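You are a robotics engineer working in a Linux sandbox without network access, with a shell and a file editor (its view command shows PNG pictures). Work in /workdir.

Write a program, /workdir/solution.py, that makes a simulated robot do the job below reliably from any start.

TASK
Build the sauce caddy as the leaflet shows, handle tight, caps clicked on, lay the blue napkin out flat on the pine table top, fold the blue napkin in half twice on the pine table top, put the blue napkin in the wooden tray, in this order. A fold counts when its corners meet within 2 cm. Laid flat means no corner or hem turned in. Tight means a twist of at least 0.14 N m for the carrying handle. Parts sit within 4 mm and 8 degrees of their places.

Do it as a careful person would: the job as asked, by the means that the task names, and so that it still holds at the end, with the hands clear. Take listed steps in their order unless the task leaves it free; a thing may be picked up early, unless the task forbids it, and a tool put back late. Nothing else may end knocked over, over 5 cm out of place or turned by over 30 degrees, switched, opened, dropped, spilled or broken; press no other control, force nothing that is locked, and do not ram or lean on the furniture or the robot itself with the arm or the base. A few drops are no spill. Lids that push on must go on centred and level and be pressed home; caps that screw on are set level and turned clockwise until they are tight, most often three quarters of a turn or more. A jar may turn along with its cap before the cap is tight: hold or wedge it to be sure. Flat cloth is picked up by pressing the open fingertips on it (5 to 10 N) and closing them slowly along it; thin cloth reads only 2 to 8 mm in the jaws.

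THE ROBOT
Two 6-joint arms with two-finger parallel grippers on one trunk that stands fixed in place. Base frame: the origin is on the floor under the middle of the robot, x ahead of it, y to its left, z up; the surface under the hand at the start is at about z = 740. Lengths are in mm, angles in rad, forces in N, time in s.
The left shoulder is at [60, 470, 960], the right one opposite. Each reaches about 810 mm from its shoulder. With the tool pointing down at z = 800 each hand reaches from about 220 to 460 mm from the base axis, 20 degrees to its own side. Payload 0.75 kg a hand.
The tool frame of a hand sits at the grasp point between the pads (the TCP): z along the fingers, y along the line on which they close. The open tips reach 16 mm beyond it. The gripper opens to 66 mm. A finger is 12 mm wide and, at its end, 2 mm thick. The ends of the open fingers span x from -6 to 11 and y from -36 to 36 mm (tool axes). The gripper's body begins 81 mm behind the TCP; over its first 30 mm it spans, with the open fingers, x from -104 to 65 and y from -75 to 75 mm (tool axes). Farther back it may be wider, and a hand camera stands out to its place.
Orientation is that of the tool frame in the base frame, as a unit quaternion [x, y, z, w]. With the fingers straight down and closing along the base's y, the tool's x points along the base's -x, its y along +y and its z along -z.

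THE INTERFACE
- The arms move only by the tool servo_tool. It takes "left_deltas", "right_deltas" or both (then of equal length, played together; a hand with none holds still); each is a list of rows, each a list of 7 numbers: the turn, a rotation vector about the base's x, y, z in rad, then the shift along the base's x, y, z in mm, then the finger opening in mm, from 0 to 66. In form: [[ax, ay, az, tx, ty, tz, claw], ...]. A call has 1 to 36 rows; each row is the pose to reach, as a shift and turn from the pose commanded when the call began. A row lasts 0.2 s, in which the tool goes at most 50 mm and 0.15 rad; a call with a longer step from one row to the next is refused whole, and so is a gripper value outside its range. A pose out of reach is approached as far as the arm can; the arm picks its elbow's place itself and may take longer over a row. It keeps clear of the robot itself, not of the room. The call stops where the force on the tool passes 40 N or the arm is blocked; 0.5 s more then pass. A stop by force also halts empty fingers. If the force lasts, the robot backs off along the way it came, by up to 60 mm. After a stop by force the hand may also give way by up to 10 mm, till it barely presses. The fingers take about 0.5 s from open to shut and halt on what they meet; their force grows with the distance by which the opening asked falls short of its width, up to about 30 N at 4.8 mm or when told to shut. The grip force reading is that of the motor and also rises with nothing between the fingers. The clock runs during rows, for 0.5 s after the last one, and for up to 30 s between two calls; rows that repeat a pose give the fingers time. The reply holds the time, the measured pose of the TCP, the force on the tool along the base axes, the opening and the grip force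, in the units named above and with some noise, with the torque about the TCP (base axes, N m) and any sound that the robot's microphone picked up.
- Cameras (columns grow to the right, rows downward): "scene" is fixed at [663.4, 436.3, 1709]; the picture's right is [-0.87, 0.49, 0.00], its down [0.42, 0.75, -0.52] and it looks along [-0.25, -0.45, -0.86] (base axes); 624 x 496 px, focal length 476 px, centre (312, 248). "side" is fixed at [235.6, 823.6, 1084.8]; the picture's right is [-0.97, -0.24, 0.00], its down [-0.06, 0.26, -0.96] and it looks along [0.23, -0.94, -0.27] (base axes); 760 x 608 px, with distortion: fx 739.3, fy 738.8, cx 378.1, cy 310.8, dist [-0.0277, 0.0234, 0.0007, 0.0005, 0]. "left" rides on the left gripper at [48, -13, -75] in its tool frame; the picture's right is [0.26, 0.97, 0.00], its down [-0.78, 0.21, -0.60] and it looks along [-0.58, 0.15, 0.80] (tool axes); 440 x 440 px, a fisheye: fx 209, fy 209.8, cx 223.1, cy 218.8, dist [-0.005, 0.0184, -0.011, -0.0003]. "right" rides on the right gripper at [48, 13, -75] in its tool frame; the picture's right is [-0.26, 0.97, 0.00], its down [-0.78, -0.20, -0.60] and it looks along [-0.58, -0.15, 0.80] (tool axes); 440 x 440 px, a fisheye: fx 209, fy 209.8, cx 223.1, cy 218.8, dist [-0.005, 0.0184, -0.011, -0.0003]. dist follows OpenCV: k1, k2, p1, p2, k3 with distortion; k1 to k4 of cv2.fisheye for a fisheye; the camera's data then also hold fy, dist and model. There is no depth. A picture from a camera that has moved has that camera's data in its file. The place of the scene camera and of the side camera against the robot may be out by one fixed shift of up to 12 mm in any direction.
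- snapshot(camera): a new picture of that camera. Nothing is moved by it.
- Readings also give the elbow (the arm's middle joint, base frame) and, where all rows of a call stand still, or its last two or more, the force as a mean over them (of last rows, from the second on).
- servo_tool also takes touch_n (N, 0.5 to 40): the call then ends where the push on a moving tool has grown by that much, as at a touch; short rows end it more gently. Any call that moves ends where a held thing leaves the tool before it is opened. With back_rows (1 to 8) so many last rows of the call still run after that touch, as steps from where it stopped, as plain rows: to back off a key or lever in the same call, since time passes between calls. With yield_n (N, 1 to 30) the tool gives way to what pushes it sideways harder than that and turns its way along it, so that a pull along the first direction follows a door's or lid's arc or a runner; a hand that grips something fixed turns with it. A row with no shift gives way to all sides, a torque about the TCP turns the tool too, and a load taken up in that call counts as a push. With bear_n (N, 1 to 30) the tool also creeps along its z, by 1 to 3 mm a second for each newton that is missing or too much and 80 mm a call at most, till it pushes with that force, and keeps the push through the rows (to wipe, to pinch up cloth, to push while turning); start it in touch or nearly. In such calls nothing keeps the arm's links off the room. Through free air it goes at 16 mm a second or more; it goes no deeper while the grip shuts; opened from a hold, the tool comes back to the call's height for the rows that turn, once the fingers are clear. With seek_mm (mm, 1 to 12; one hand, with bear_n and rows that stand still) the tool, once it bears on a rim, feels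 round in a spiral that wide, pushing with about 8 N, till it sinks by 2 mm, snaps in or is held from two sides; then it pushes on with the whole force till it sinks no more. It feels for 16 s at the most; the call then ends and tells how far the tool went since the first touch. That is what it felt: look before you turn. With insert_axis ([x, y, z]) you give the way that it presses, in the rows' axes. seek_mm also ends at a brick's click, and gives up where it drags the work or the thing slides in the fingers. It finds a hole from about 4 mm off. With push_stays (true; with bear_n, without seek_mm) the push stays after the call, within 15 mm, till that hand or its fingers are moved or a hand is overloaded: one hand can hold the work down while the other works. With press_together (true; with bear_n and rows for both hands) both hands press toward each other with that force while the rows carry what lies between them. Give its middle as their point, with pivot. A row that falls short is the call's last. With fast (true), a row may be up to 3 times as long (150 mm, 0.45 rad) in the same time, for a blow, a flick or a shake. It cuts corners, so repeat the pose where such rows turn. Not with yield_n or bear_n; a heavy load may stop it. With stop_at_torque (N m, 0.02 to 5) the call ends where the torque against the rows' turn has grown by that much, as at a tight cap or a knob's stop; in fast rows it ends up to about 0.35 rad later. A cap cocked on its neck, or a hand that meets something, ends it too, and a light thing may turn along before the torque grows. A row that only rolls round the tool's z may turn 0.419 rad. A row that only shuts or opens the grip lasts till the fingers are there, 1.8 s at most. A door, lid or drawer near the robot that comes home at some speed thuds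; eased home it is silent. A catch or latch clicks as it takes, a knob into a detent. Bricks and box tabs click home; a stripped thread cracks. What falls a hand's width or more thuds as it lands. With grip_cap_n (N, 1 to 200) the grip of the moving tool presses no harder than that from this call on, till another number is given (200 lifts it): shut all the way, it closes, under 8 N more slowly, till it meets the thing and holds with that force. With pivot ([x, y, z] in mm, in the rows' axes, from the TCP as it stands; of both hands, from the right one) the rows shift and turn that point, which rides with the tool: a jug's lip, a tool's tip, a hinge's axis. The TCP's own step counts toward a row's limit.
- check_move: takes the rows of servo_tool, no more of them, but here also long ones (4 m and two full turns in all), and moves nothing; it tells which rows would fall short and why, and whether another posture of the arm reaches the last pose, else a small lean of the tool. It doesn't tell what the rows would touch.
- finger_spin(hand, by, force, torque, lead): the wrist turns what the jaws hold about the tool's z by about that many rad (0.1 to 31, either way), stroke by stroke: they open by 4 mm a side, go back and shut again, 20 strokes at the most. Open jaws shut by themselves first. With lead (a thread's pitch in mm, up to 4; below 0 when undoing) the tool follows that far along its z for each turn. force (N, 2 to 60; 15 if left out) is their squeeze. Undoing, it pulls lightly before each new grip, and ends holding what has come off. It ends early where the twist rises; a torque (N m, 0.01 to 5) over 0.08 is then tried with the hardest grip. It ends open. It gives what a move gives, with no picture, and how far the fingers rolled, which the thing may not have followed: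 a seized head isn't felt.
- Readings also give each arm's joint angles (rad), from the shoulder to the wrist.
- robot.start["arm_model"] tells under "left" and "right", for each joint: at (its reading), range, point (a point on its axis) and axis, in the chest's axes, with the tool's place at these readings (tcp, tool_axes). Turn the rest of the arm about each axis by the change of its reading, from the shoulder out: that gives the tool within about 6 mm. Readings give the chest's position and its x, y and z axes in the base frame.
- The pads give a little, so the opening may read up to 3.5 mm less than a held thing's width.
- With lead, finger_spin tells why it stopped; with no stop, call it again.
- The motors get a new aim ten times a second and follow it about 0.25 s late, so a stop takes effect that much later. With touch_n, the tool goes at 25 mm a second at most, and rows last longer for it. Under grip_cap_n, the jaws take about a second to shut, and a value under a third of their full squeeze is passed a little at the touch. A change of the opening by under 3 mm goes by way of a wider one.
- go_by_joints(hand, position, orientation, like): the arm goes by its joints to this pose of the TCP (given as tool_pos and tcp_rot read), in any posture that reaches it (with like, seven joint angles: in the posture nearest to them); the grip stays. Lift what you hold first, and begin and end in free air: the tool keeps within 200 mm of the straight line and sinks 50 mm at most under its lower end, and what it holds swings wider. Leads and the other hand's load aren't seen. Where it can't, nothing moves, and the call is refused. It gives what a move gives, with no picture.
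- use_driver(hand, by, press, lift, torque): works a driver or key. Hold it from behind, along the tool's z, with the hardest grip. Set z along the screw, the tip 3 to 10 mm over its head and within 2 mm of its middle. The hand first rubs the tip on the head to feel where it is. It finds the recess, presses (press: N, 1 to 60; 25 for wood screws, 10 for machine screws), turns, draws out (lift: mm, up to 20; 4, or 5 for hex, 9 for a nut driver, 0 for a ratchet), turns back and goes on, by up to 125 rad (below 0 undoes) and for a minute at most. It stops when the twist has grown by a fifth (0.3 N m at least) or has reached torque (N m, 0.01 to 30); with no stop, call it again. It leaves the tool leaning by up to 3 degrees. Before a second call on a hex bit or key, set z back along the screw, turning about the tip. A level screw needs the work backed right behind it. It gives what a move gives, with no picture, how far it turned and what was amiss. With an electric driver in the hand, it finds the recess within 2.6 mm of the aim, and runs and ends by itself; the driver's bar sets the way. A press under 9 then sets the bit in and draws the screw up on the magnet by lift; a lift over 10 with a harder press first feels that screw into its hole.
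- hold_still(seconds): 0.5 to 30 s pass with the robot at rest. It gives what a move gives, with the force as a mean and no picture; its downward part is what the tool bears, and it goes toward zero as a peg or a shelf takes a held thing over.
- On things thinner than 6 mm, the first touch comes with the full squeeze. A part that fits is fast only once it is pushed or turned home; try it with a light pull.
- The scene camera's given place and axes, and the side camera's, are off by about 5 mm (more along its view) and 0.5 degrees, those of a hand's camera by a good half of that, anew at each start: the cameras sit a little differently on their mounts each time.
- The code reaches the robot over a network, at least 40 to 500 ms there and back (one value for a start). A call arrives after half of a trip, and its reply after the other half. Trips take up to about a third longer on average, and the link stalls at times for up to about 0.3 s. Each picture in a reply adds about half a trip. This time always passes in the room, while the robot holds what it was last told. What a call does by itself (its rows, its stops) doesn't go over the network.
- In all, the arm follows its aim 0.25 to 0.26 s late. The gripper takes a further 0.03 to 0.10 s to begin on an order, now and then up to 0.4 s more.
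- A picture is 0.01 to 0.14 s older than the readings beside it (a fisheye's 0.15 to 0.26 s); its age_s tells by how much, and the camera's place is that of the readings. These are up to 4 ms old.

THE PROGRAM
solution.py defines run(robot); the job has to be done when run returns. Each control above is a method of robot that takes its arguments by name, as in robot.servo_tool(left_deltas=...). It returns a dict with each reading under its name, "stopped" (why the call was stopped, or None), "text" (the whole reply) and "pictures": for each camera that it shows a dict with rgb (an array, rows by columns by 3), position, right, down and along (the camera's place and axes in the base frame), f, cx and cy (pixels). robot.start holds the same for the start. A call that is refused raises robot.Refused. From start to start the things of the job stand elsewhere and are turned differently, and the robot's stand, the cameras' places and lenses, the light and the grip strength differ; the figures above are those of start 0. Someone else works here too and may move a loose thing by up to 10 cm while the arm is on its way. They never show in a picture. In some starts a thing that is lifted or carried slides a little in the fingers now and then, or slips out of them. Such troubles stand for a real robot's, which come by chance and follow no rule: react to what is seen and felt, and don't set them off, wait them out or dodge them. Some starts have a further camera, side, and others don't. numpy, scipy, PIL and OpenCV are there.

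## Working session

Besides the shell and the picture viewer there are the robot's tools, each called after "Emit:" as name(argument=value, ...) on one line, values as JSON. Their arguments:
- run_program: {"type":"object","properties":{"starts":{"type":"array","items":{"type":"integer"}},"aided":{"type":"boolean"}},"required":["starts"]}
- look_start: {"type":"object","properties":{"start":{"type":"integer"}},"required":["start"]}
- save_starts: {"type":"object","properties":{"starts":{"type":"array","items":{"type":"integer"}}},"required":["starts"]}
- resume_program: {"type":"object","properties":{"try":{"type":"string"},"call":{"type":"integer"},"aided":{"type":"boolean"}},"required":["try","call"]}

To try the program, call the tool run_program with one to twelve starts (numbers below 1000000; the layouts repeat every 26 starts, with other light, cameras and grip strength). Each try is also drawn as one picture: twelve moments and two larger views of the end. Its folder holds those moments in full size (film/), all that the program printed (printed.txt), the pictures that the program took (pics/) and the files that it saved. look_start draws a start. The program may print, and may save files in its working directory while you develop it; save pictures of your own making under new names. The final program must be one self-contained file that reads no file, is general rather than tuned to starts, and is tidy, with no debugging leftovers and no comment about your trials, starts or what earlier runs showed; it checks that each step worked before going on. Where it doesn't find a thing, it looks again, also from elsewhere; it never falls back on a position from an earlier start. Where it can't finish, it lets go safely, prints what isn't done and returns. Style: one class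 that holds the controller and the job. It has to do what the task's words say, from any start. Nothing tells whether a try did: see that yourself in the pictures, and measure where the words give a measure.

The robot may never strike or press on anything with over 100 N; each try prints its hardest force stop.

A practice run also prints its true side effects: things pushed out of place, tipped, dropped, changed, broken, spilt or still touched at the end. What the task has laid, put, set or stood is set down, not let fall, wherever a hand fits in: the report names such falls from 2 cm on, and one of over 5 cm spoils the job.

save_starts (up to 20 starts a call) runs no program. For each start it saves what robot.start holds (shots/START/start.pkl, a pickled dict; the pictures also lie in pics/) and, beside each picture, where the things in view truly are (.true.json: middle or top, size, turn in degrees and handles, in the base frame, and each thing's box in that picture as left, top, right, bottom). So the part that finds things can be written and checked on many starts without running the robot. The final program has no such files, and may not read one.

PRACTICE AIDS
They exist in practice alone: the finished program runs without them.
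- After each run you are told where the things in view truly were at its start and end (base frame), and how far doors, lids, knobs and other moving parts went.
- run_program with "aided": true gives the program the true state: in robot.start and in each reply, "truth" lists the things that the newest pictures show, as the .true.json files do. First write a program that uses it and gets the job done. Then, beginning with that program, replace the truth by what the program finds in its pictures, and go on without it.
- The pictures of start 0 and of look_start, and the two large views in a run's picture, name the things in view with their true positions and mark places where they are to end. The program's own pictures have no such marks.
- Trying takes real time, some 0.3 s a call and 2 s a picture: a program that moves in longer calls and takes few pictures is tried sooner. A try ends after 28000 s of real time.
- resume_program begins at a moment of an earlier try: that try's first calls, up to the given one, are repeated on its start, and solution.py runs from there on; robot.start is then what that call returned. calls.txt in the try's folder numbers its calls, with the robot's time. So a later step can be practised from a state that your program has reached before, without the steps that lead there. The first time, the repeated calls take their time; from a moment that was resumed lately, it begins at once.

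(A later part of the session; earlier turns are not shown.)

```bash
cd /workdir/dev; A=""; for d in ../runs/058_start*; do s=${d##*start}; n=$(grep -m1 "STEP fold_along" $d/log.txt | cut -d' ' -f1); [ -z "$n" ] && continue; echo == $s; sed -n '/STEP fold_along/,$p' $d/log.txt | grep "HANG [hdo]" | head -3| sed "s/, /,/g; s/  */ /g; s/\[('.*)\] tips/tips/; s/np.float64//g; s/span.* g/g/; s/ t[0-9]* HANG//" | cut -c1-160; e=$(sed -n '/STEP fold_along/,$p' $d/log.txt | grep -m1 "HANG off" | cut -d' ' -f1);  [ -n "$e" ] && A="$A $s:$n:$e"; done; sed -n '/def fold(/,/def swivel/p' src_bak4/85_napkin.py; SKIP="swivelled taut" MM=260 python3 fv.py 58 300 4 $A
```

```text
== 138
419 held [[281,-168,749],[545,-141,754],[535,123,759],[277,119,741]] [] tips [538. 123. 750.] [ 546. -139. 750.] g 1.9 1.9
427 down [[249,-167,743],[283,-155,752],[290,113,758],[278,116,741]] tips [292. 114. 748.] [ 285. -154. 746.] g 1.9 1.9
430 off [[237,-158,749],[284,-148,755],[292,102,769],[279,113,741]] tips [295. 112. 851.] [ 288. -153. 850.] g 44.0 43.8
== 164
258 held [[287,-70,745],[561,-71,757],[545,-87,755],[296,-68,742]] tips [557. 9. 752.] [549. -84. 755.] g 1.5 2.4
266 down [[280,-44,743],[308,-51,754],[291,-67,750],[291,-57,741]] tips [309. 29. 748.] [296. -65. 747.] g 1.5 2.4
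269 off [[278,-51,745],[287,-60,779],[295,-81,766],[290,-64,741]] tips [310. 28. 851.] [294. -61. 851.] g 43.9 43.5
== 216
214 held [[544,-68,756],[556,-34,767],[295,-47,761],[282,-71,741]] tips [561. 16. 751.] [548. -63. 759.] g 1.9 2.0
222 down [[282,-68,756],[297,-35,767],[262,-58,742],[268,-84,740]] tips [284. 23. 764.] [286. -64. 757.] g 2.0 2.0
225 off [[293,-69,763],[272,-33,773],[263,-58,745],[268,-83,741]] tips [282. 27. 865.] [291. -73. 858.] g 43.7 43.8
== 242
196 held [[571,-45,747],[571,-75,741],[286,-65,741],[311,-34,745]] tips [559. 19. 746.] [561. -62. 749.] g 2.6 2.1
204 down [[306,-41,745],[371,-1,758],[265,-61,740],[291,-35,742]] tips [301. 33. 747.] [293. -53. 747.] g 2.1 1.9
207 off [[301,-24,750],[367,-1,757],[268,-77,741],[290,-49,742]] tips [305. 29. 832.] [292. -48. 836.] g 44.1 44.2
== 268
207 held [[531,-86,764],[557,-77,740],[285,-89,741],[296,-70,755]] tips [563. 16. 746.] [551. -63. 747.] g 1.6 1.7
215 down [[266,-97,775],[374,22,755],[263,-93,740],[269,-71,742]] tips [285. 28. 762.] [287. -73. 756.] g 1.6 1.7
218 off [[233,-85,727],[374,22,755],[262,-93,741],[269,-70,743]] tips [285. 32. 862.] [288. -75. 861.] g 43.9 44.1
== 294
359 held [[291,-68,744],[574,-74,745],[571,-71,745],[306,-42,749]] tips [558. 21. 746.] [561. -71. 749.] g 2.5 2.0
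367 down [[285,-66,740],[380,49,764],[310,-59,746],[296,-43,742]] tips [307. 33. 747.] [300. -59. 746.] g 2.3 2.0
370 off [[284,-64,741],[398,40,772],[309,-37,748],[297,-40,743]] tips [306. 32. 852.] [298. -54. 851.] g 43.7 44.4
== 60
233 held [[286,-82,741],[300,-66,755],[562,-71,751],[556,-104,744]] tips [555. 14. 745.] [560. -71. 747.] g 1.9 1.4
241 down [[266,-79,741],[271,-60,743],[289,-68,755],[393,-3,758]] tips [293. 30. 748.] [288. -67. 747.] g 1.8 1.7
244 off [[277,-95,741],[280,-74,743],[270,-76,747],[392,-3,759]] tips [296. 30. 852.] [287. -69. 848.] g 43.2 44.4
== 8
287 held [[290,-53,747],[559,-55,744],[562,-76,741],[285,-78,747]] tips [557. 14. 746.] [554. -63. 748.] g 1.8 2.2
295 down [[283,-59,742],[305,-62,745],[350,-37,756],[282,-83,740]] tips [297. 19. 748.] [301. -70. 746.] g 1.8 2.2
298 off [[278,-50,742],[303,-48,755],[354,-38,747],[275,-75,743]] tips [303. 21. 851.] [306. -75. 851.] g 44.4 44.4
    def fold(self, corners, depth, width):
        """Lays the far corners on the near ones."""
        def ways(*stations):
            return {hand: [(start + (inside(targets[hand], *holds[hand]) - start) * share + UP * z,
                            rot_y(-P['tilt'] * share ** 2) @ rots[hand]) for share, z in stations]
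                    for hand, start in starts.items()}

        spots, targets = {}, {hand: corner_of(corners, -FAR, LEFT * SIDE[hand]) for hand in HANDS}
        for hand in HANDS:
            corner = corner_of(corners, FAR, LEFT * SIDE[hand])
            spots[hand] = nip_spot(corner.pos, unit(inside(corner, 1, 1) - inside(corner, 0, 0)),
                                   -corner.rot[:, 0], depth, width)
            spots[hand].strict = 9
        if not self.take(spots):
            return False
        self.hang('held')
        starts = {hand: at_height(self.fingertips(hand), TABLE) for hand in HANDS}
        holds = {hand: abs(starts[hand] - spot.pos + spot.inward * depth)[:2] + (P['short'], 0)
                 for hand, spot in spots.items()}
        self.say('HOLDS', holds)
        rots = {hand: self.tool(hand)[1] for hand in HANDS}
        if not self.lead(ways((.2, 50), (.4, 88), (.55, 100), (.7, 90)), .4, rest=2):
            return False
        views = [self.look_past_arms(name) for name in ('scene', *HANDS)]
        for target in targets.values():
            self.measure_corner(views, target)
        if not (self.lead(ways((.87, 58), (.98, 28), (1, P['z'] + 4)), .35) and self.lead(ways((1, P['z'])), .3)):
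            return False
        self.hang('down')
        outward = {hand: target.rot[:, 0] for hand, target in targets.items()}
        if P['wipe']:
            self.slide_fingers(HANDS, 16., {hand: -outward[hand] for hand in HANDS})
            self.lead({hand: [(self.fingertips(hand) + outward[hand] * P['wipe'], self.tool(hand)[1])]
                       for hand in HANDS}, .2)
            self.lift(HANDS, 100, .4)
        else:
            self.release(HANDS, {hand: -outward[hand] for hand in HANDS})
        self.hang('off')
        self.napkin = corners.mean(0) - FAR * NAPKIN / 4
        return True

    def swivel(self, corners):
```

View /workdir/v/a.png

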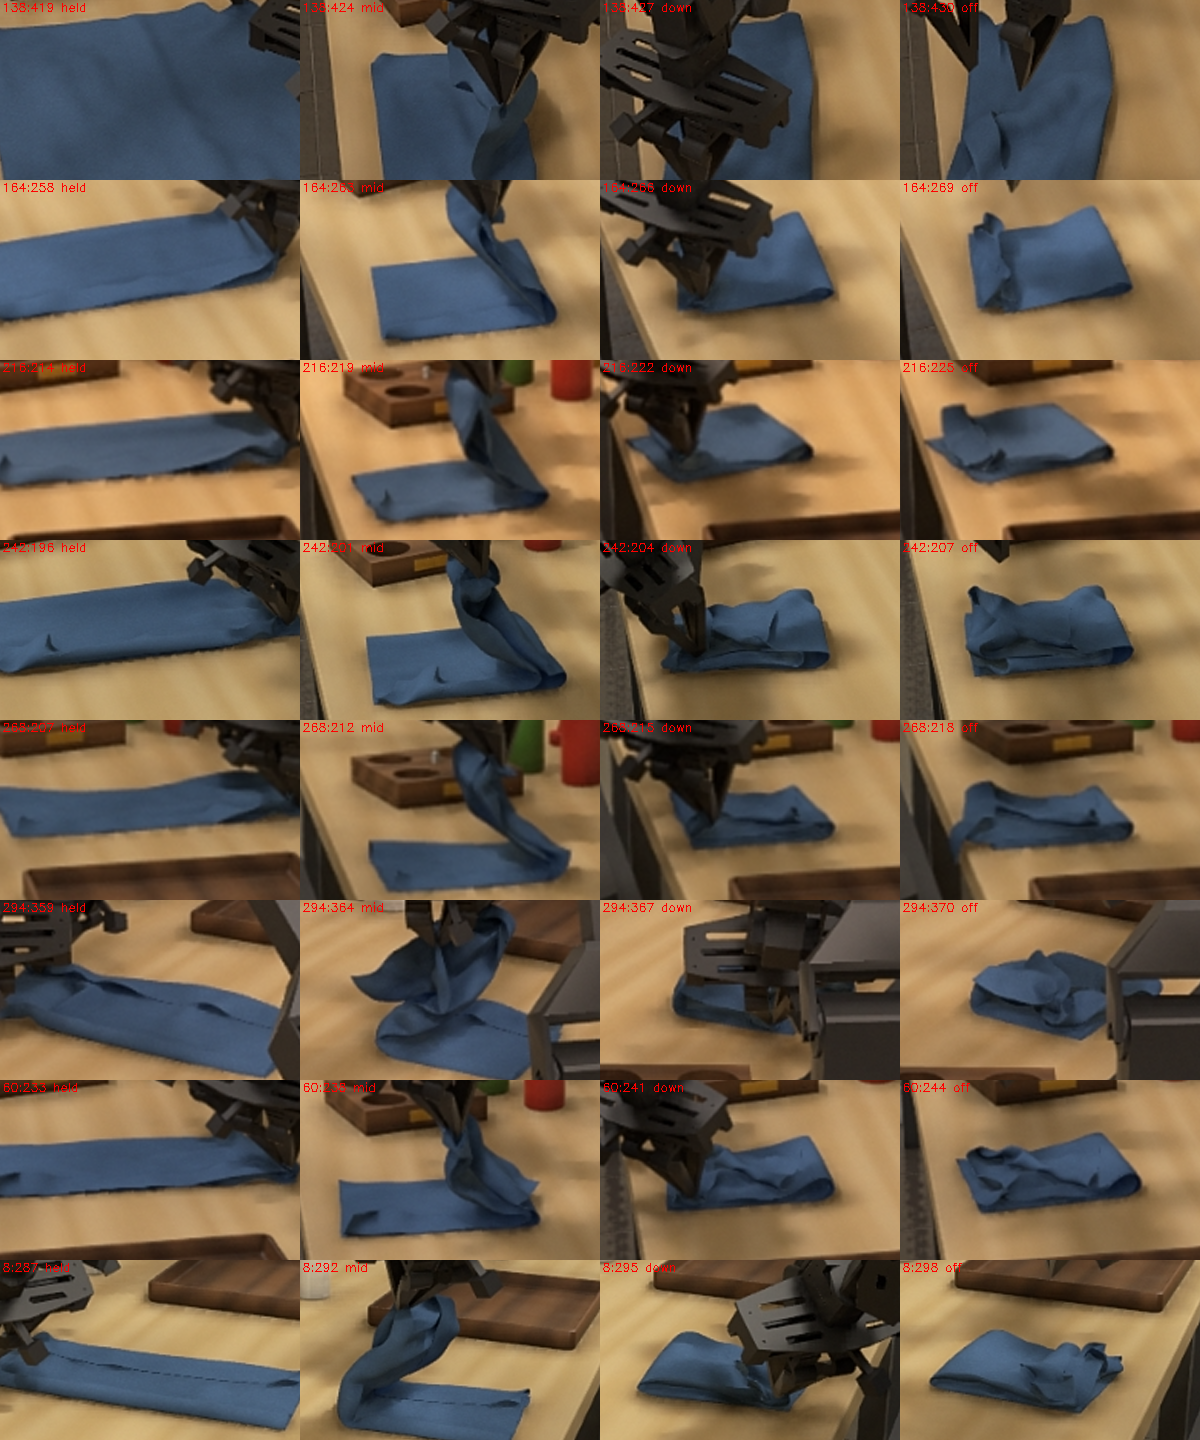

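```bash
cd /workdir; ls src; wc -l src/*; cat src/85_napkin.py
```

```text
10_geometry.py
20_vision.py
25_cloth.py
30_room.py
50_motion.py
60_seeing.py
70_planning.py
80_caddy.py
85_napkin.py
99_run.py
   199 src/10_geometry.py
   391 src/20_vision.py
   175 src/25_cloth.py
    76 src/30_room.py
   154 src/50_motion.py
   287 src/60_seeing.py
   144 src/70_planning.py
   361 src/80_caddy.py
   556 src/85_napkin.py
     3 src/99_run.py
  2346 total

    # ------------------------------------------------------------ handling cloth

    def fingertips(self, hand):
        pos, rot = self.tool(hand)
        return pos + rot @ FINGERTIP

    def upright(self, hand):
        """The tool's rotation, were it to point straight down."""
        return pointing(bearing(self.tool(hand)[1][:, 1]) - np.pi / 2)

    def leaning(self, hand, point, rot):
        """The tool's pose with its fingertips at a point, leaning out as far as reach demands."""
        axis, spare = unit(np.cross(point - SHOULDER[hand], UP)), .3 * ramp(point[2] - TABLE, 130, 250)
        for lean in np.arange(0, 1.65, .04):
            leant = turn(axis * lean) @ rot
            pose = point - leant @ FINGERTIP, leant
            q = self.joints_for(hand, pose)
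            if q[1] < JOINT_HIGH[1] - .01 and q[2] > JOINT_LOW[2] + .15 + spare * ramp(q[4], .3, .8):
                break
        return pose

    def lead(self, ways, speed=.6, rest=1, **options):
        """Leads fingertips along ways of (point, rotation); tells whether all got there with cloth."""
        tracks = {}
        for hand, way in ways.items():
            start = (self.fingertips(hand), self.tool(hand)[1])
            tracks[hand] = self.line(hand, [self.leaning(hand, *pose) for a, b in zip([start, *way], way)
                                            for pose in between(a, b, 3)])
        if self.apart(tracks) > min(0, self.apart({hand: track[:1] for hand, track in tracks.items()}) - 10):
            self.follow(tracks, speed, rest, **options)
        return self.holds(ways) and all(norm(self.fingertips(hand) - way[-1][0]) < 35
                                        for hand, way in ways.items())

    def lift(self, hands, height, speed=.6):
        return self.lead({hand: [(self.fingertips(hand) + UP * height, self.tool(hand)[1])]
                          for hand in hands}, speed)

    def holds(self, hands):
        return all(self.gap(hand) > .7 and self.arms[hand].gap == 0 for hand in hands)

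    def look_past_arms(self, name):
        """A view in which the arms and the caddy are masked."""
        view = self.isolate(self.look(name), self.things['table'])
        for hand in set(HANDS) - {name}:
            centres, radii = self.arm_spheres(hand, [self.joints(hand)])
            sizes = (radii + 12) * view.focal[0] / norm(centres[0] - view.pos)
            for pixel, size in zip(np.clip(project(view, centres[0]), -2000, 2000), sizes):
                for mask in (view.free, view.real):
                    cv2.circle(mask, pixel.astype(int).tolist(), int(size) + 1, 0, -1)
        return view

    def view_napkin(self):
        """The napkin's outline, as the fixed camera and both hands see it from above."""
        for _ in range(4):
            poses, near = {}, self.napkin
            for hand in HANDS:
                place = np.array([np.clip(near[0], 340, 400), near[1] + 230 * SIDE[hand], TABLE + 240])
                poses[hand] = self.leaning(hand, place, pointing(-1.4 * SIDE[hand], .55))
                self.arms[hand].gap = OPEN
            self.swing_to(poses, rest=2)
            views = [self.look_past_arms(name) for name in ('scene', *HANDS)]
            outline = cloth_outline(views, at_height(near, TABLE + 2), 300, 450, 2)
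            self.recheck(views, self.things['tray'])
            self.draw('view', views, outline)
            if outline is None:
                views = self.overview() + self.sweep()
                outline = cloth_outline(views, self.things['table'].pos + UP * 2, 350, 700, 5)
            if outline is not None:
                self.napkin = outline.mean(0)
                if norm(self.napkin - near) < 130 and len(views) == 3:
                    return outline
        raise RuntimeError('the napkin is not to be found')

    def pinch_options(self, hand, spot, turning):
        """Costs and poses for setting the fingertips on a spot and turning afterward, the best first."""
        if distance_to(self.things['tray'], spot.pos) < spot.width / 2 + 12:
            return []
        poses, penalties = [], []
        for step, tilt in product(range(24), (0, .15, .3, .5, .7, .9, -.15, -.3, -.5, -.7, -.9)):
            heading = bearing(spot.across) + np.pi / 2 + step * np.pi / 12
            pos, rot = pinch_pose(spot.pos, pointing(heading, tilt))
            poses.append((pos, rot))
            q = self.joints_for(hand, (pos, rot))
            penalties.append(spot.strict * abs(wrap(step * np.pi / 12, np.pi)) + 1.5 * abs(tilt)
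                             + 5 * ramp(abs(q[5]), 1.6, 2.6) + 3 * ramp(q[1], 1.16, 1.2)
                             + 9 * ramp(abs(wrap(heading + turning + .8 * SIDE[hand])), 2, 2.5)
                             + 5 * ramp(pos[0] - rot[0, 2] * HAND_LENGTH, 260, 220))
        cost = self.awkwardness(hand, poses, OPEN, HOVER) + penalties
        return [(cost[i], poses[i]) for i in np.argsort(cost)[:25] if np.isfinite(cost[i])]

    def pinch_poses(self, spots):
        """The cost of getting at these spots, one for each hand named, and the poses for it."""
        best, turning = (np.inf, None), 0.
        if len(spots) == 2 and spots['left'].width > 1:
            turning = np.pi / 2 - bearing(spots['left'].pos - spots['right'].pos)
        for choice in product(*[self.pinch_options(hand, spot, turning) for hand, spot in spots.items()]):
            cost, poses = sum(c[0] for c in choice), dict(zip(spots, (c[1] for c in choice)))
            if cost < best[0]:
                room = self.apart({hand: [self.joints_for(hand, pose)] for hand, pose in poses.items()})
                cost += 3 * np.exp(-room / 25) if room > 20 else np.inf
            if cost < best[0]:
                best = (cost, poses)
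        return best

    def share_out(self, *spots):
        """The cost of getting at one spot or two, and which hand is to take which."""
        choices = [dict(zip(hands, spots)) for hands in permutations(HANDS)]
        costs = [self.pinch_poses(choice)[0] for choice in choices]
        return min(costs), choices[np.argmin(costs)]

    def hover(self, spots):
        """Brings the hands to just above their spots; tells whether they can get there."""
        _, poses = self.pinch_poses(spots)
        if poses is None:
            return False
        for hand in set(HANDS) - set(spots):
            self.park(hand)
        for hand, spot in spots.items():
            self.arms[hand].gap = spot.width
            spot.rot = turn(np.cross(spot.across, UP) * spot.dip) @ poses[hand][1]
        self.swing_to({hand: self.overhead(hand, pose, TABLE + 130) for hand, pose in poses.items()})
        self.follow({hand: self.line(hand, [raised(pose, 45)]) for hand, pose in poses.items()}, .6, rest=2)
        return all(norm(self.tool(hand)[0] - raised(pose, 45)[0]) < 25 for hand, pose in poses.items())

    def aim(self, spots):
        """Corrects the spots by what each hand sees from just above; tells whether the cloth is there."""
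        for hand, spot in spots.items():
            middle = at_height(spot.tip + spot.inward * 15, TABLE + 3)
            outline = cloth_outline([self.look_past_arms(hand)], middle, 36, 36, 1)
            if outline is None:
                return False
            depths = outline @ spot.inward
            cap = outline[depths < depths.min() + 14].mean(0)
            shift = at_height(cap - spot.inward * (cap @ spot.inward - depths.min() + 1) - spot.tip, 0)
            self.say('AIM', hand, shift.round(1), round(shift @ spot.inward, 1), 'dip', round(spot.rot[2, 1] * np.sign(spot.rot[:, 1] @ spot.across), 2), spot.width, spot.depth)
            if norm(shift) > 30:
                return False
            spot.pos, spot.tip = spot.pos + shift, spot.tip + shift
        return True

    def touch_down(self, spots, force):
        for hand, spot in spots.items():
            self.settle(hand, raised(pinch_pose(spot.pos, spot.rot), 8), 2.)
        self.stay(spots, 6, **bearing_down(force))

    def pinch(self, spots):
        """Presses the fingertips on the cloth, level, shuts them along it and lifts a little."""
        self.touch_down(spots, 8)
        for _ in range(2):
            closing = {hand: self.tool(hand)[1][:, 1] for hand in spots}
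            self.send({hand: [(np.zeros(3), turn(np.cross(UP, y) * (y[2] - spots[hand].rot[2, 1])))] * 3
                       for hand, y in closing.items()}, **bearing_down(8))
        self.say('LANDED', {hand: [*(self.fingertips(hand) - spot.pos).round(1).tolist(), round(float(dip_of(spot, self.tool(hand)[1])), 3)] for hand, spot in spots.items()})
        self.slide_fingers(spots, 0., {hand: np.r_[np.cross(spot.across, UP) * .006, spot.anchor / 2]
                                       for hand, spot in spots.items()}, **bearing_down(8))
        self.say('SHUT', {hand: [*(self.fingertips(hand) - spot.pos).round(1).tolist(), round(float(dip_of(spot, self.tool(hand)[1])), 3)] for hand, spot in spots.items()})
        return self.lift(spots, 15, .3)

    def take(self, spots):
        """Pinches the cloth up; a hand that misses it tries again, wider and at another slant."""
        if not self.hover(spots):
            return False
        for slant in (.02, -.05, .03, 0):
            if not self.aim(spots):
                return False
            self.pinch(spots)
            spots = {hand: spot for hand, spot in spots.items() if not self.holds([hand])}
            if not spots:
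                return True
            for hand, spot in spots.items():
                self.arms[hand].gap = spot.width = min(spot.width + 7, OPEN)
                spot.pos = spot.pos + spot.anchor * 4
                spot.rot = turn(np.cross(spot.across, UP) * slant) @ spot.rot
            self.lead({hand: [(at_height(spot.pos, TABLE + 45), spot.rot)] for hand, spot in spots.items()}, rest=3)
        return False

    def release(self, hands, drifts=None):
        self.slide_fingers(hands, 30., drifts)
        self.lift(hands, 100, .4)

    def give_up_hold(self):
        """Lowers whatever cloth a hand still holds onto the table, and lets go of it."""
        holding = [hand for hand in HANDS if self.holds([hand])]
        if len(holding) == 1 and self.fingertips(*holding)[2] > TABLE + 110:
            self.trail(*holding)
        if holding:
            self.lead({hand: [(at_height(self.fingertips(hand), TABLE + 15), self.tool(hand)[1])]
                       for hand in holding})
            self.slide_fingers(holding, 40.)
        for hand in HANDS:
            if self.fingertips(hand)[2] < TABLE + 80:
                self.lift([hand], 100)

    # ------------------------------------------------------------ laying the napkin flat

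    def choose_bench(self):
        """The middle of a free patch of table, within reach of both hands, to spread the napkin on."""
        table, tray, leaflet = (self.things[name] for name in ('table', 'tray', 'leaflet'))
        places = grid((420, 0, TABLE), 30, 300, 5)
        patches = places[:, None] + grid(np.zeros(3), NAPKIN / 2, NAPKIN / 2, 30)
        room = np.minimum(room_among([table, leaflet], patches) - 20, room_among([leaflet, tray], patches) - 35)
        wish = (400, min(0, table.pos[1] + 130), TABLE)
        return places[(norm(places - wish) - 10 * np.minimum(room.min(1), 0)).argmin()]

    def trail(self, hand):
        """Lets the cloth hang from one hand, and draws it out along the table."""
        def way(*stations):
            return {hand: [(np.array([390, first + (last - first) * share, TABLE + z]), pointing(-1.3 * SIDE[hand]))
                           for share, z in stations]}

        first = np.clip(self.bench[1] + (-170 if hand == 'left' else 230), -200, 200)
        last = np.clip(first + 410 * SIDE[hand], self.bench[1] - 140, self.things['caddy'].pos[1] - 210)
        return (self.lift([hand], 150, 1.) and self.lead(way((0, 400)), 1., rest=4)
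                and self.lead(way((.4, 290), (.88, 65))) and self.lead(way((.95, 30), (1, 10))))

    def hang_out(self, place):
        """Raises the cloth with both hands and brings them side by side, leaning apart as need be."""
        chord = self.fingertips('left') - self.fingertips('right')
        start = (self.fingertips('right') + chord / 2, rot_z(bearing(chord) - np.pi / 2))
        end, ways = (place + UP * 335, np.eye(3)), {}
        for lean in (.2, .4, .6, .8):
            holds = {hand: (np.array([0, SIDE[hand] * norm(chord) / 2, 0]),
                            rot_x(-lean * SIDE[hand]) @ start[1].T @ self.upright(hand)) for hand in HANDS}
            if self.apart({hand: [self.joints_for(hand, self.leaning(hand, *compose(raised(end, -300), hold)))]
                           for hand, hold in holds.items()}) > 25:
                break
        for hand, hold in holds.items():
            now = compose(invert(start), (self.fingertips(hand), self.tool(hand)[1]))
            ways[hand] = list(map(compose, between(start, end, 4), between(now, hold, 4)))
        return self.lead(ways) and {hand: hold[1] for hand, hold in holds.items()}

    def span(self):
        return norm(self.fingertips('left') - self.fingertips('right'))

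    def tauten(self, force=3):
        """Draws the hands apart until the cloth between them is taut."""
        for hand in HANDS * 2:
            before = self.span()
            self.stay([hand], 14, bear_n=force, insert_axis=[0, SIDE[hand], 0])
            if self.span() < before + 12 or not self.holds(HANDS):
                break
        self.hang('taut')

    def spread(self, sense):
        """Lets the cloth hang taut between both hands; lays it out toward the robot, or away at -1."""
        def ways(*stations):
            return {hand: [(np.array([x, self.bench[1] + SIDE[hand] * self.span() / 2, TABLE + z]), rot)
                           for x, z in stations] for hand, rot in rots.items()}

        rots = self.lift(HANDS, 120) and self.hang_out(self.bench)
        if not rots:
            return False
        self.tauten()
        depth = np.interp(self.span(), (180, 255, 380), (310, 280, 210))
        first, last = np.clip(self.bench[0] + sense * 230, 190, 640), self.bench[0] - sense * 134 + 6
        return (self.lead(ways((first, depth + 30)), rest=4)
                and self.lead(ways(*[(first + (last - first) * share, z)
                                     for share, z in ((.03, depth + 12), (.26, depth - 35), (.92, 20), (1, 6))])))

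    def take_by_hem(self, outline, crease, least):
        """Spreads the cloth by the ends of what looks most like a hem; tells whether that was done."""
< truncated lines 285-298 >
..._spot(corner))
            if cost < 8:
                return self.take(spots) and self.trail(*spots)
        raise RuntimeError('no hand can get at the napkin')

    def smooth_corners(self, spots):
        """Pins the cloth with one finger, and strokes its corner flat with the other."""
        if self.hover(spots):
            self.touch_down(spots, 6)
            closing = {hand: self.tool(hand)[1][:, 1] for hand in spots}
            drifts = {hand: np.r_[0, 0, 0, P['drift'] * y * np.sign(y @ spots[hand].across)]
                      for hand, y in closing.items()}
            self.slide_fingers(spots, max(spot.stroke for spot in spots.values()), drifts, **bearing_down(6))
            self.lift(spots, 80)
            self.hang('smoothed')

    def lay_flat(self):
        """Takes the napkin up and lays it out anew until it lies flat; gives its corners."""
        crease, before = None, 0.
        for attempt in range(18):
            outline = self.view_napkin()
            self.bench = self.choose_bench()
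            self.say('FLAW', flaw(outline, FLAT, FLAT), sides_of(quadrangle(outline)).round())
            if flaw(outline, FLAT, FLAT) < 30 and norm((self.napkin - self.bench) * (1.7, 1, 0)) < 70:
                for hem in (-FAR, FAR):
                    self.smooth_corners({hand: stroke_spot(corner_of(quadrangle(outline), hem, LEFT * SIDE[hand]))
                                         for hand in HANDS})
                outline = self.view_napkin()
                self.say('FLAW', flaw(outline, FLAT, FLAT), sides_of(quadrangle(outline)).round())
                if flaw(outline, FLAT, FLAT) < 16:
                    return quadrangle(outline)
            share = area(outline) / NAPKIN ** 2
            stuck = crease is not None and share < min(.5, 1.05 * before)
            done = None if stuck else self.take_by_hem(outline, crease, .3 if attempt else 1.5)
            crease = self.fingertips('left')[0] if done else None
            if done is None:
                done = self.take_by_tip(outline)
            if done:
                self.napkin = self.bench
                self.release([hand for hand in HANDS if self.holds([hand])])
            self.give_up_hold()
            before = share
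        raise RuntimeError('the napkin would not lie flat')

    # ------------------------------------------------------------ folding and putting away

    def gather(self, spots):
        """Sets both fingers of each hand on the cloth, bearing alike, and shuts them on all its layers."""
        self.touch_down(spots, 20)
        for _ in range(4):
            axes = {hand: np.cross(UP, self.tool(hand)[1][:, 1]) for hand in spots}
            moments = {hand: axis * (axis @ self.reading[hand + '_moment']) for hand, axis in axes.items()}
            self.say('MOM', [norm(m).round(2) for m in moments.values()])
            if max(map(norm, moments.values())) < .2:
                break
            self.send({hand: [(np.zeros(3), turn(moment / WRIST_STIFFNESS))] * 3 for hand, moment in moments.items()},
                      **bearing_down(20))
        self.say('LANDED', {hand: [*(self.fingertips(hand) - spot.pos).round(1).tolist(), round(float(dip_of(spot, self.tool(hand)[1])), 3)] for hand, spot in spots.items()})
        self.hang('landed')
        self.call('servo_tool', **{hand + '_deltas': [[0] * 6 + [gap] for gap in (*np.linspace(spot.width - 6, 10, 11), 0)]
                                   for hand, spot in spots.items()})
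        self.hang('shut')
        for hand in spots:
            self.arms[hand].gap = 0.
        return self.lift(spots, 25, .3)

    def fold_across(self, corners):
        """Takes the near corners up, draws the cloth out away from the robot, and half of it back."""
        def ways(*stations):
            ends = [inside(target, depth, 0) for target, depth in zip(targets, held)]
            frame = (np.mean(ends, 0), rot_z(bearing(ends[0] - ends[1]) - np.pi / 2))
            half = min(span, norm(ends[0] - ends[1]) - P['narrow']) / 2
            return {hand: [compose(frame, (np.array([x, SIDE[hand] * half, z]), rots[hand]))
                           for x, z in stations] for hand in HANDS}

        if not self.take({hand: fold_spot(corner_of(corners, -FAR, LEFT * SIDE[hand])) for hand in HANDS}):
            return False
        rots = self.lift(HANDS, 120) and self.hang_out(self.bench - FAR * 150)
        if not rots:
            return False
        self.tauten()
        span, held = self.span(), (14, 14)
        for _ in range(3):
            targets = [cloth_corner(self.bench + (-115, SIDE[hand] * FLAT / 2, 2), -FAR, -SIDE[hand]) for hand in HANDS]
            if not (self.lead(ways((-85, 310)), rest=3)
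                    and self.lead(ways((20, 255), (150, 150), (192, 128), (240, 70), (272, 14)), .5)):
                return False
            self.hang('far')
            farthest = [self.fingertips(hand) for hand in HANDS]
            if not self.lead(ways((240, 58), (155, 125)), .4, rest=2):
                return False
            self.hang('half')
            share = self.measure_corners(targets)
            self.say('FREE', round(share, 2), norm(targets[0].pos - targets[1].pos).round())
            if share > P['share'] and abs(norm(targets[0].pos - targets[1].pos) - FLAT) < 14:
                break
        self.say('LENGTH', [norm(tip - target.pos).round() for tip, target in zip(farthest, targets)])
        held = [np.clip(FLAT - norm(tip - target.pos), 14, 45) for tip, target in zip(farthest, targets)]
        if not self.lead(ways((80, 108), (40, 72)), .35, rest=2):
            return False
        self.measure_corners(targets)
        self.hang('back')
        if not (self.lead(ways((14, 34), (3, 16)), .3, rest=2) and self.lead(ways((0, 7)), .3)):
            return False
        self.hang('down')
        self.release(HANDS, dict.fromkeys(HANDS, np.r_[0, 0, 0, FAR * P['anchor']]))
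        self.hang('off')
        self.napkin = self.bench
        self.smooth_corners({hand: stroke_spot(target, depth + 14) for hand, target, depth in zip(HANDS, targets, held)})
        return True

    def measure_corners(self, corners):
        """Fits corners of the cloth to what the cameras see; gives the least share of edge found in place."""
        views = [self.look_past_arms(name) for name in ('scene', *HANDS)]
        return min([self.measure(views, corner, [0, 0, .06, 25, 25, 0], reaches=(40, 25, 14, 8, 5))
                    for corner in corners])

    def fold_along(self, corners):
        """Gathers the cloth up along its middle, so that it hangs in two halves, and lays it down so."""
        def ways(*stations):
            return {hand: [(self.bench + (x, SIDE[hand] * self.span() / 2, z), rot_y(lean) @ rot)
                           for x, z, lean in stations] for hand, rot in rots.items()}

        if np.ptp(corners[:, 1]) > np.ptp(corners[:, 0]):
            self.swivel(corners)
            corners = quadrangle(self.view_napkin())
        spots = {hand: waist_spot(corners, SIDE[hand]) for hand in HANDS}
        if not (self.hover(spots) and self.gather(spots)):
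            return False
        rots = {hand: rot_z(-bearing(spot.across)) @ spot.rot for hand, spot in spots.items()}
        if not (self.lift(HANDS, 120, .5) and self.lead(ways((-60, 165, 0), (-140, 160, .1)), .5, rest=2)):
            return False
        self.hang('hung')
        if P['taut']:
            self.tauten()
        if not self.lead(ways((-135, 140, .3), (-55, 88, .6), (20, 28, .65), (40, 13, .6)), .4):
            return False
        self.hang('down')
        self.slide_fingers(HANDS, 30., dict.fromkeys(HANDS, np.r_[0, 0, 0, -FAR / 2]))
        self.lead({hand: [(self.fingertips(hand) + (x, 0, z), self.tool(hand)[1]) for x, z in ((P['wipe'], 8), (P['wipe'], 100))]
                   for hand in HANDS}, .4)
        self.hang('off')
        self.napkin = self.bench
        return True

    def swivel(self, corners):
        """Slides the napkin round by a quarter turn under the fingertips."""
        spots = {hand: press_spot(inside(corner_of(corners, FAR * SIDE[hand], LEFT * SIDE[hand]), 25, 30))
                 for hand in HANDS}
        if not self.hover(spots):
            return
        self.touch_down(spots, 3)
        start = (corners.mean(0), corner_of(corners, FAR, LEFT).rot)
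        way = between(start, (at_height(self.bench, start[0][2]), rot_z(np.pi / 2)), 4)
        self.lead({hand: [compose(pose, compose(invert(start), (self.fingertips(hand), self.upright(hand))))
                          for pose in way] for hand in HANDS}, .4, **bearing_down(3))
        self.hang('swivelled')
        self.lift(HANDS, 80)
        self.napkin = self.bench

    def carry_to_tray(self, corners):
        """Takes the folded napkin up by its four corners, and lays it out along a diagonal of the tray."""
        hand, tips = 'right', corner_of(corners, -FAR, -LEFT)
        inward = unit(inside(tips, 1, 1) - inside(tips, 0, 0))
        self.find_tray()
        if not self.take({hand: nip_spot(tips.pos, inward, inward, *P['bite'])}):
            return False
        self.hang('held')
        start, rot = self.fingertips(hand), self.upright(hand)
        if not self.lead({hand: [(start + inward * x + UP * z, rot) for x, z in ((25, 70), (100, 225))]}, .5):
            return False
        self.hang('hung')
        over, down = self.way_into_tray(hand, rot_z(bearing(inward)))
        if not self.lead({hand: over}, .5, rest=3):
            return False
        self.hang('over')
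        if not self.lead({hand: down}, .35):
            return False
        self.hang('down')
        self.release([hand], {hand: np.r_[0, 0, 0, unit(at_height(down[0][0] - down[-1][0], 0)) * .4]})
        self.hang('laid')
        self.napkin = self.things['tray'].pos
        return True

    def way_into_tray(self, hand, facing):
        """The least awkward way to over the tray and down into it, for cloth that hangs facing this way."""
        tray, start, hold = self.things['tray'], self.fingertips(hand), facing.T @ self.upright(hand)
        options = []
        for quarters, lean in product(range(-2, 3), (.5, .25, 0)):
            yaw = wrap(bearing(tray.rot[:, 0] @ facing) + np.pi / 4, np.pi / 2) + quarters * np.pi / 2
            for entry in (rot_z(yaw) @ facing, rot_z(yaw + np.pi) @ facing):
                down = [(tray.pos + entry @ (x, 0, z), turn(entry[:, 1] * lean * share) @ rot_z(yaw) @ facing @ hold)
                        for x, z, share in ((-105, 235, 0), (-92, 195, .3), (-20, 140, .8), (60, 45, 1), (82, 18, 1))]
                over = [(start + (down[0][0] - start) * t, rot_z(yaw * t) @ facing @ hold) for t in (.25, .5, .75, 1)]
                poses = [self.leaning(hand, *pose) for pose in over + down]
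                jump = abs(np.diff([self.joints_for(hand, pose) for pose in poses], axis=0)).max()
                cost = self.awkwardness(hand, poses, 30.).clip(0, 20).mean() + 9 * ramp(jump, 1.2, 2)
                back, aside, _ = -poses[-1][1][:, 2] @ entry
                options.append((cost + .3 * abs(yaw) - back + abs(aside), (over, down)))
        return min(options, key=lambda option: option[0])[1]

    def find_tray(self):
        """Measures the tray anew; gives the views of it."""
        tray = self.things['tray']
        for _ in range(3):
            if tray.pos is None:
                self.locate(tray)
            close = self.look_at(tray.pos, grid(tray.pos + UP * 270, 120, 120, 60))
            views = [self.look_past_arms('scene')] + close
            if self.recheck(views, tray):
                return views
            tray.pos = None
        raise RuntimeError('the tray is not to be found')

    def view_in_tray(self):
        """The napkin's outline if it lies wholly in the tray, else None."""
        view, tray = self.find_tray()[-1], self.things['tray']
        outline = cloth_outline([view], tray.pos + UP * 10, 250, 250, 2)
        self.draw('tray', [view], outline)
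        if outline is None or abs((outline - tray.pos) @ tray.rot).max() > BOX['tray'][0] - 4:
            return None
        return outline

    def put_napkin_away(self):
        """Goes from step to step as each is seen to have worked, and back if the napkin is upset."""
        steps = [(self.fold_across, FLAT), (self.fold_along, HALVED), (self.carry_to_tray, HALVED)]
        self.heap = np.zeros((0, 3))
        for _ in range(5):
            self.steps_done = 1
            corners, size = self.lay_flat(), (FLAT, FLAT)
            self.steps_done = 2
            for _ in range(8):
                step, length = steps[self.steps_done - 2]
                self.say('STEP', step.__name__)
                step(corners)
                self.give_up_hold()
                stowed = self.view_in_tray() if step == self.carry_to_tray else None
                outline = self.view_napkin() if stowed is None else stowed
                corners = quadrangle(outline)
                self.say('FLAW', flaw(outline, HALVED, length), sides_of(corners).round())
                if flaw(outline, HALVED, length) < 40 and (step != self.carry_to_tray or stowed is not None):
                    self.steps_done, size = self.steps_done + 1, (HALVED, length)
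                elif flaw(outline, *size) > 13:
                    break
                if self.steps_done == len(STEPS):
                    return
        raise RuntimeError('the napkin would not stay neatly folded')

    # ------------------------------------------------------------ the job

    def free_hands(self):
        """Sets down whatever the hands hold, and takes them out of the way."""
        for hand, arm in self.arms.items():
            if arm.load is not None and arm.load.kind == 'caddy':
                self.lower(hand, at_height(arm.load.pos, TABLE))
                self.let_go(hand)
            elif arm.load is not None:
                spots = self.free_spots(arm.load)
                self.set_down(hand, spots[(norm(spots - arm.load.pos) + norm(spots - SHOULDER[hand]).clip(450)).argmin()])
        self.give_up_hold()
        for hand in HANDS:
            self.park(hand)

    def attempt(self, step, *arguments):
        """Tells whether a step could be done; if not, says why and frees the hands."""
        try:
            step(*arguments)
            return True
        except (RuntimeError, self.robot.Refused) as trouble:
            print(f'Trouble: {trouble}.')
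        if step != self.free_hands:
            self.attempt(self.free_hands)
        return False

    def run(self):
        if self.attempt(self.survey) and self.attempt(self.build_caddy):
            self.say('BUILT')
            self.steps_done = 1
            for step in (self.free_hands, self.put_napkin_away, self.free_hands):
                self.attempt(step)
        print('Not done: ' + '; '.join(STEPS[self.steps_done:]) if STEPS[self.steps_done:] else 'All done.')
```

```bash
cd /workdir; cat src/25_cloth.py
```

```text
# ---------------------------------------------------------------- the napkin's shape

def cloth_at(views, points):
    """Which points look like cloth in all the views that can tell."""
    cloth = bare = 0
    for view in views:
        pixels = project(view, points)
        weight = sample(view.real, pixels) * view.focal[0] / norm(points - view.pos)
        cloth += weight * sample(view.maps['cloth'], pixels)
        bare += weight * sample(view.maps['bare'], pixels)
    return cloth > len(views) * bare + .1


def cloth_outline(views, centre, half_x, half_y, step):
    """The largest patch of cloth on a level, as points 1 mm apart that run anticlockwise."""
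    points = grid(centre, half_x, half_y, step).reshape(-1, int(2 * half_x / step) + 1, 3)
    mask = cv2.morphologyEx(cloth_at(views, points).astype(np.uint8), cv2.MORPH_OPEN, np.ones((3, 3)))
    contours, _ = cv2.findContours(mask, cv2.RETR_EXTERNAL, cv2.CHAIN_APPROX_NONE)
    contour = max(contours, key=cv2.contourArea, default=None)
    if contour is None or cv2.contourArea(contour) * step ** 2 < 600:
        return None
    edge = gaussian_filter1d(points[contour[::-1, 0, 1], contour[::-1, 0, 0]], 1, axis=0, mode='wrap')
    run = np.cumsum(norm(edge - np.roll(edge, 1, 0)))
    return np.transpose([np.interp(np.arange(run[-1]), run, axis, period=run[-1]) for axis in edge.T])


def area(outline):
    return np.cross(outline, np.roll(outline, -1, 0))[:, 2].sum() / 2


def edge_line(run):
    """A point on the straight line through a run of points, and its direction along the run."""
    dx, dy, x, y = cv2.fitLine(run[:, :2].astype(np.float32), cv2.DIST_HUBER, 0, .01, .01).ravel()
    direction = np.array([dx, dy, 0.])
    return np.array([x, y, run[0, 2]]), direction * np.sign((run[-1] - run[0]) @ direction)


def crossing(line, other):
    return line[0] + line[1] * (np.cross(other[0] - line[0], other[1])[2]
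                                / (np.cross(line[1], other[1])[2] + 1e-9))


def corners_of(outline):
    """The outline's salient corners, anticlockwise."""
    ahead, behind = np.roll(outline, -24, 0) - outline, np.roll(outline, 24, 0) - outline
    angles = (bearing(behind.T) - bearing(ahead.T)) % (2 * np.pi)
    corners = []
    for index in np.flatnonzero((angles < 2.6) & (angles == minimum_filter1d(angles, 41, mode='wrap'))):
        first, second = [edge_line(outline[(index + sign * np.arange(8, 45)) % len(outline)])
                         for sign in (1, -1)]
        pos = crossing(first, second)
        blunt = norm(outline[index] - pos)
        angle = (bearing(second[1]) - bearing(first[1])) % (2 * np.pi)
        corners.append(Record(index=index, pos=pos if blunt < 7 else outline[index], angle=angle,
                              inward=rot_z(angle / 2) @ first[1], blunt=blunt))
    return corners


def quadrangle(outline):
    """Where the four straight sides that fit an outline meet, anticlockwise."""
    box = cv2.boxPoints(cv2.minAreaRect(outline[:, :2].astype(np.float32)))
    ends = sorted(norm(outline[:, :2] - corner).argmin() for corner in box)
    sides = [edge_line(outline[np.linspace(a, b, 60)[6:-6].astype(int) % len(outline)])
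             for a, b in zip(ends, [*ends[1:], ends[0] + len(outline)])]
    return np.array([crossing(sides[k - 1], sides[k]) for k in range(4)])


def cloth_corner(pos, facing, side):
    """A corner whose frame's x points out over its hem, and whose flank is on the left (1) or right (-1)."""
    return Record(name='corner', kind='corner', colour='cloth', side=side, pos=pos, rot=rot_z(bearing(facing)))


def corner_of(corners, hem, flank):
    """The corner between the sides that face these two ways."""
    facings = unit(np.cross(np.roll(corners, -1, 0) - corners, UP))
    k = (facings @ hem).argmax()
    side = int(np.cross(hem, flank)[2])
    return cloth_corner(corners[(k + (side > 0)) % 4], facings[k], side)


def inside(corner, from_hem, from_flank):
    return at_height(corner.pos - corner.rot @ (from_hem, corner.side * from_flank, 0), TABLE)


def sides_of(corners):
    return norm(np.roll(corners, -1, 0) - corners)


def flaw(outline, width, length):
    """By how much an outline misses a rectangle of this size: in a side, a diagonal or a corner."""
    corners = quadrangle(outline)
    diagonals = norm(corners[:2] - corners[2:])
    return max(*abs(np.sort(sides_of(corners)) - (width, width, length, length)),
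               abs(diagonals[0] - diagonals[1]) / 2, *norm(outline[:, None] - corners).min(0))


def likely_hems(outline, crease):
    """Pairs of corners with a long, straight edge between them, the most like a hem first.

    Edges along the crease, the line by which the cloth was last held, count for less.
    """
    pairs = []
    for a, b in permutations(corners_of(outline), 2):
        length = norm(b.pos - a.pos)
        run = np.roll(outline, -a.index, 0)[:(b.index - a.index) % len(outline)]
        bulge = (run - a.pos) @ np.cross(unit(b.pos - a.pos), UP)
        score = min(length, 290) / 100 - max(length - 315, 0) / 15 - bulge.max() / 30 + bulge.min() / 80
        for corner in (a, b):
            score -= max(corner.angle - 1.6, .3 * (1.4 - corner.angle), 0) + min(corner.blunt, 10) / 30
        if crease is not None and max(abs(a.pos[0] - crease), abs(b.pos[0] - crease)) < 60:
            score -= 2
        if length > 165 and score > 0:
            pairs.append(Record(score=score, ends=(a, b)))
    return sorted(pairs, key=lambda pair: -pair.score)


def nip_spot(tip, inward, across, depth, width):
    """Where and how to pin the cloth with one finger and sweep its tip up against it with the other."""
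    return Record(tip=tip, inward=inward, depth=depth, pos=tip + inward * depth, across=across, width=width,
                  strict=4, anchor=across, dip=.03)


def dip_of(spot, rot):
    """By what angle the tool's outer finger is lower than its inner one."""
    return rot[2, 1] * np.sign(rot[:, 1] @ spot.across)


def corner_spot(corner, other=None):
    """The nip for a corner, at best nearly square to the hem that leads to another."""
    across = corner.inward
    if other is not None:
        normal = unit(np.cross(UP, other.pos - corner.pos))
        across = unit(across + normal * (normal @ across) * 1.4)
    return nip_spot(corner.pos, corner.inward, across, P['depth'], 30.)


def press_spot(pos):
    """Where to set the shut fingers on the cloth."""
    return Record(pos=pos, across=FAR, width=1., strict=0, anchor=np.zeros(3), dip=0.)


def stroke_spot(corner, depth=24.):
    """Where to set the shut fingers behind a corner, and how far to open them over it."""
    spot = press_spot(inside(corner, depth, 24))
    way = spot.pos - inside(corner, 0, 0)
    spot.across, spot.stroke, spot.strict, spot.dip = unit(way), min(norm(way) + 10, OPEN), 4, P['sdip']
    return spot


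def fold_spot(corner):
    """The nip for a corner, square to its hem."""
    outer, inner, flank = P['nip']
    spot = nip_spot(corner.pos, unit(inside(corner, 1, 1) - inside(corner, 0, 0)), -corner.rot[:, 0], 0., inner - outer)
    spot.pos, spot.strict = inside(corner, (inner + outer) / 2, flank), 9
    return spot


def gather_spot(pos, across):
    return Record(pos=at_height(pos, TABLE), across=across, width=64., strict=19, anchor=np.zeros(3), dip=0.)


def waist_spot(corners, side):
    """Where to set the open fingers astride the cloth's middle, on its left (1) or right (-1) side."""
    near, far = [corner_of(corners, hem, LEFT * side).pos for hem in (-FAR, FAR)]
    along = unit(far - near)
    return gather_spot((near + far) / 2 - along * 3 + np.cross(along, UP) * side * P['in'], along)


def bearing_down(force):
    return dict(bear_n=force, insert_axis=[0, 0, -1])


P = dict(depth=12., sdip=-.02, drift=.65, narrow=12, share=.4, anchor=.4, nip=(-5., 22., 11), taut=0, wipe=0,
         bite=(15, 42.), **{'in': 20})
```

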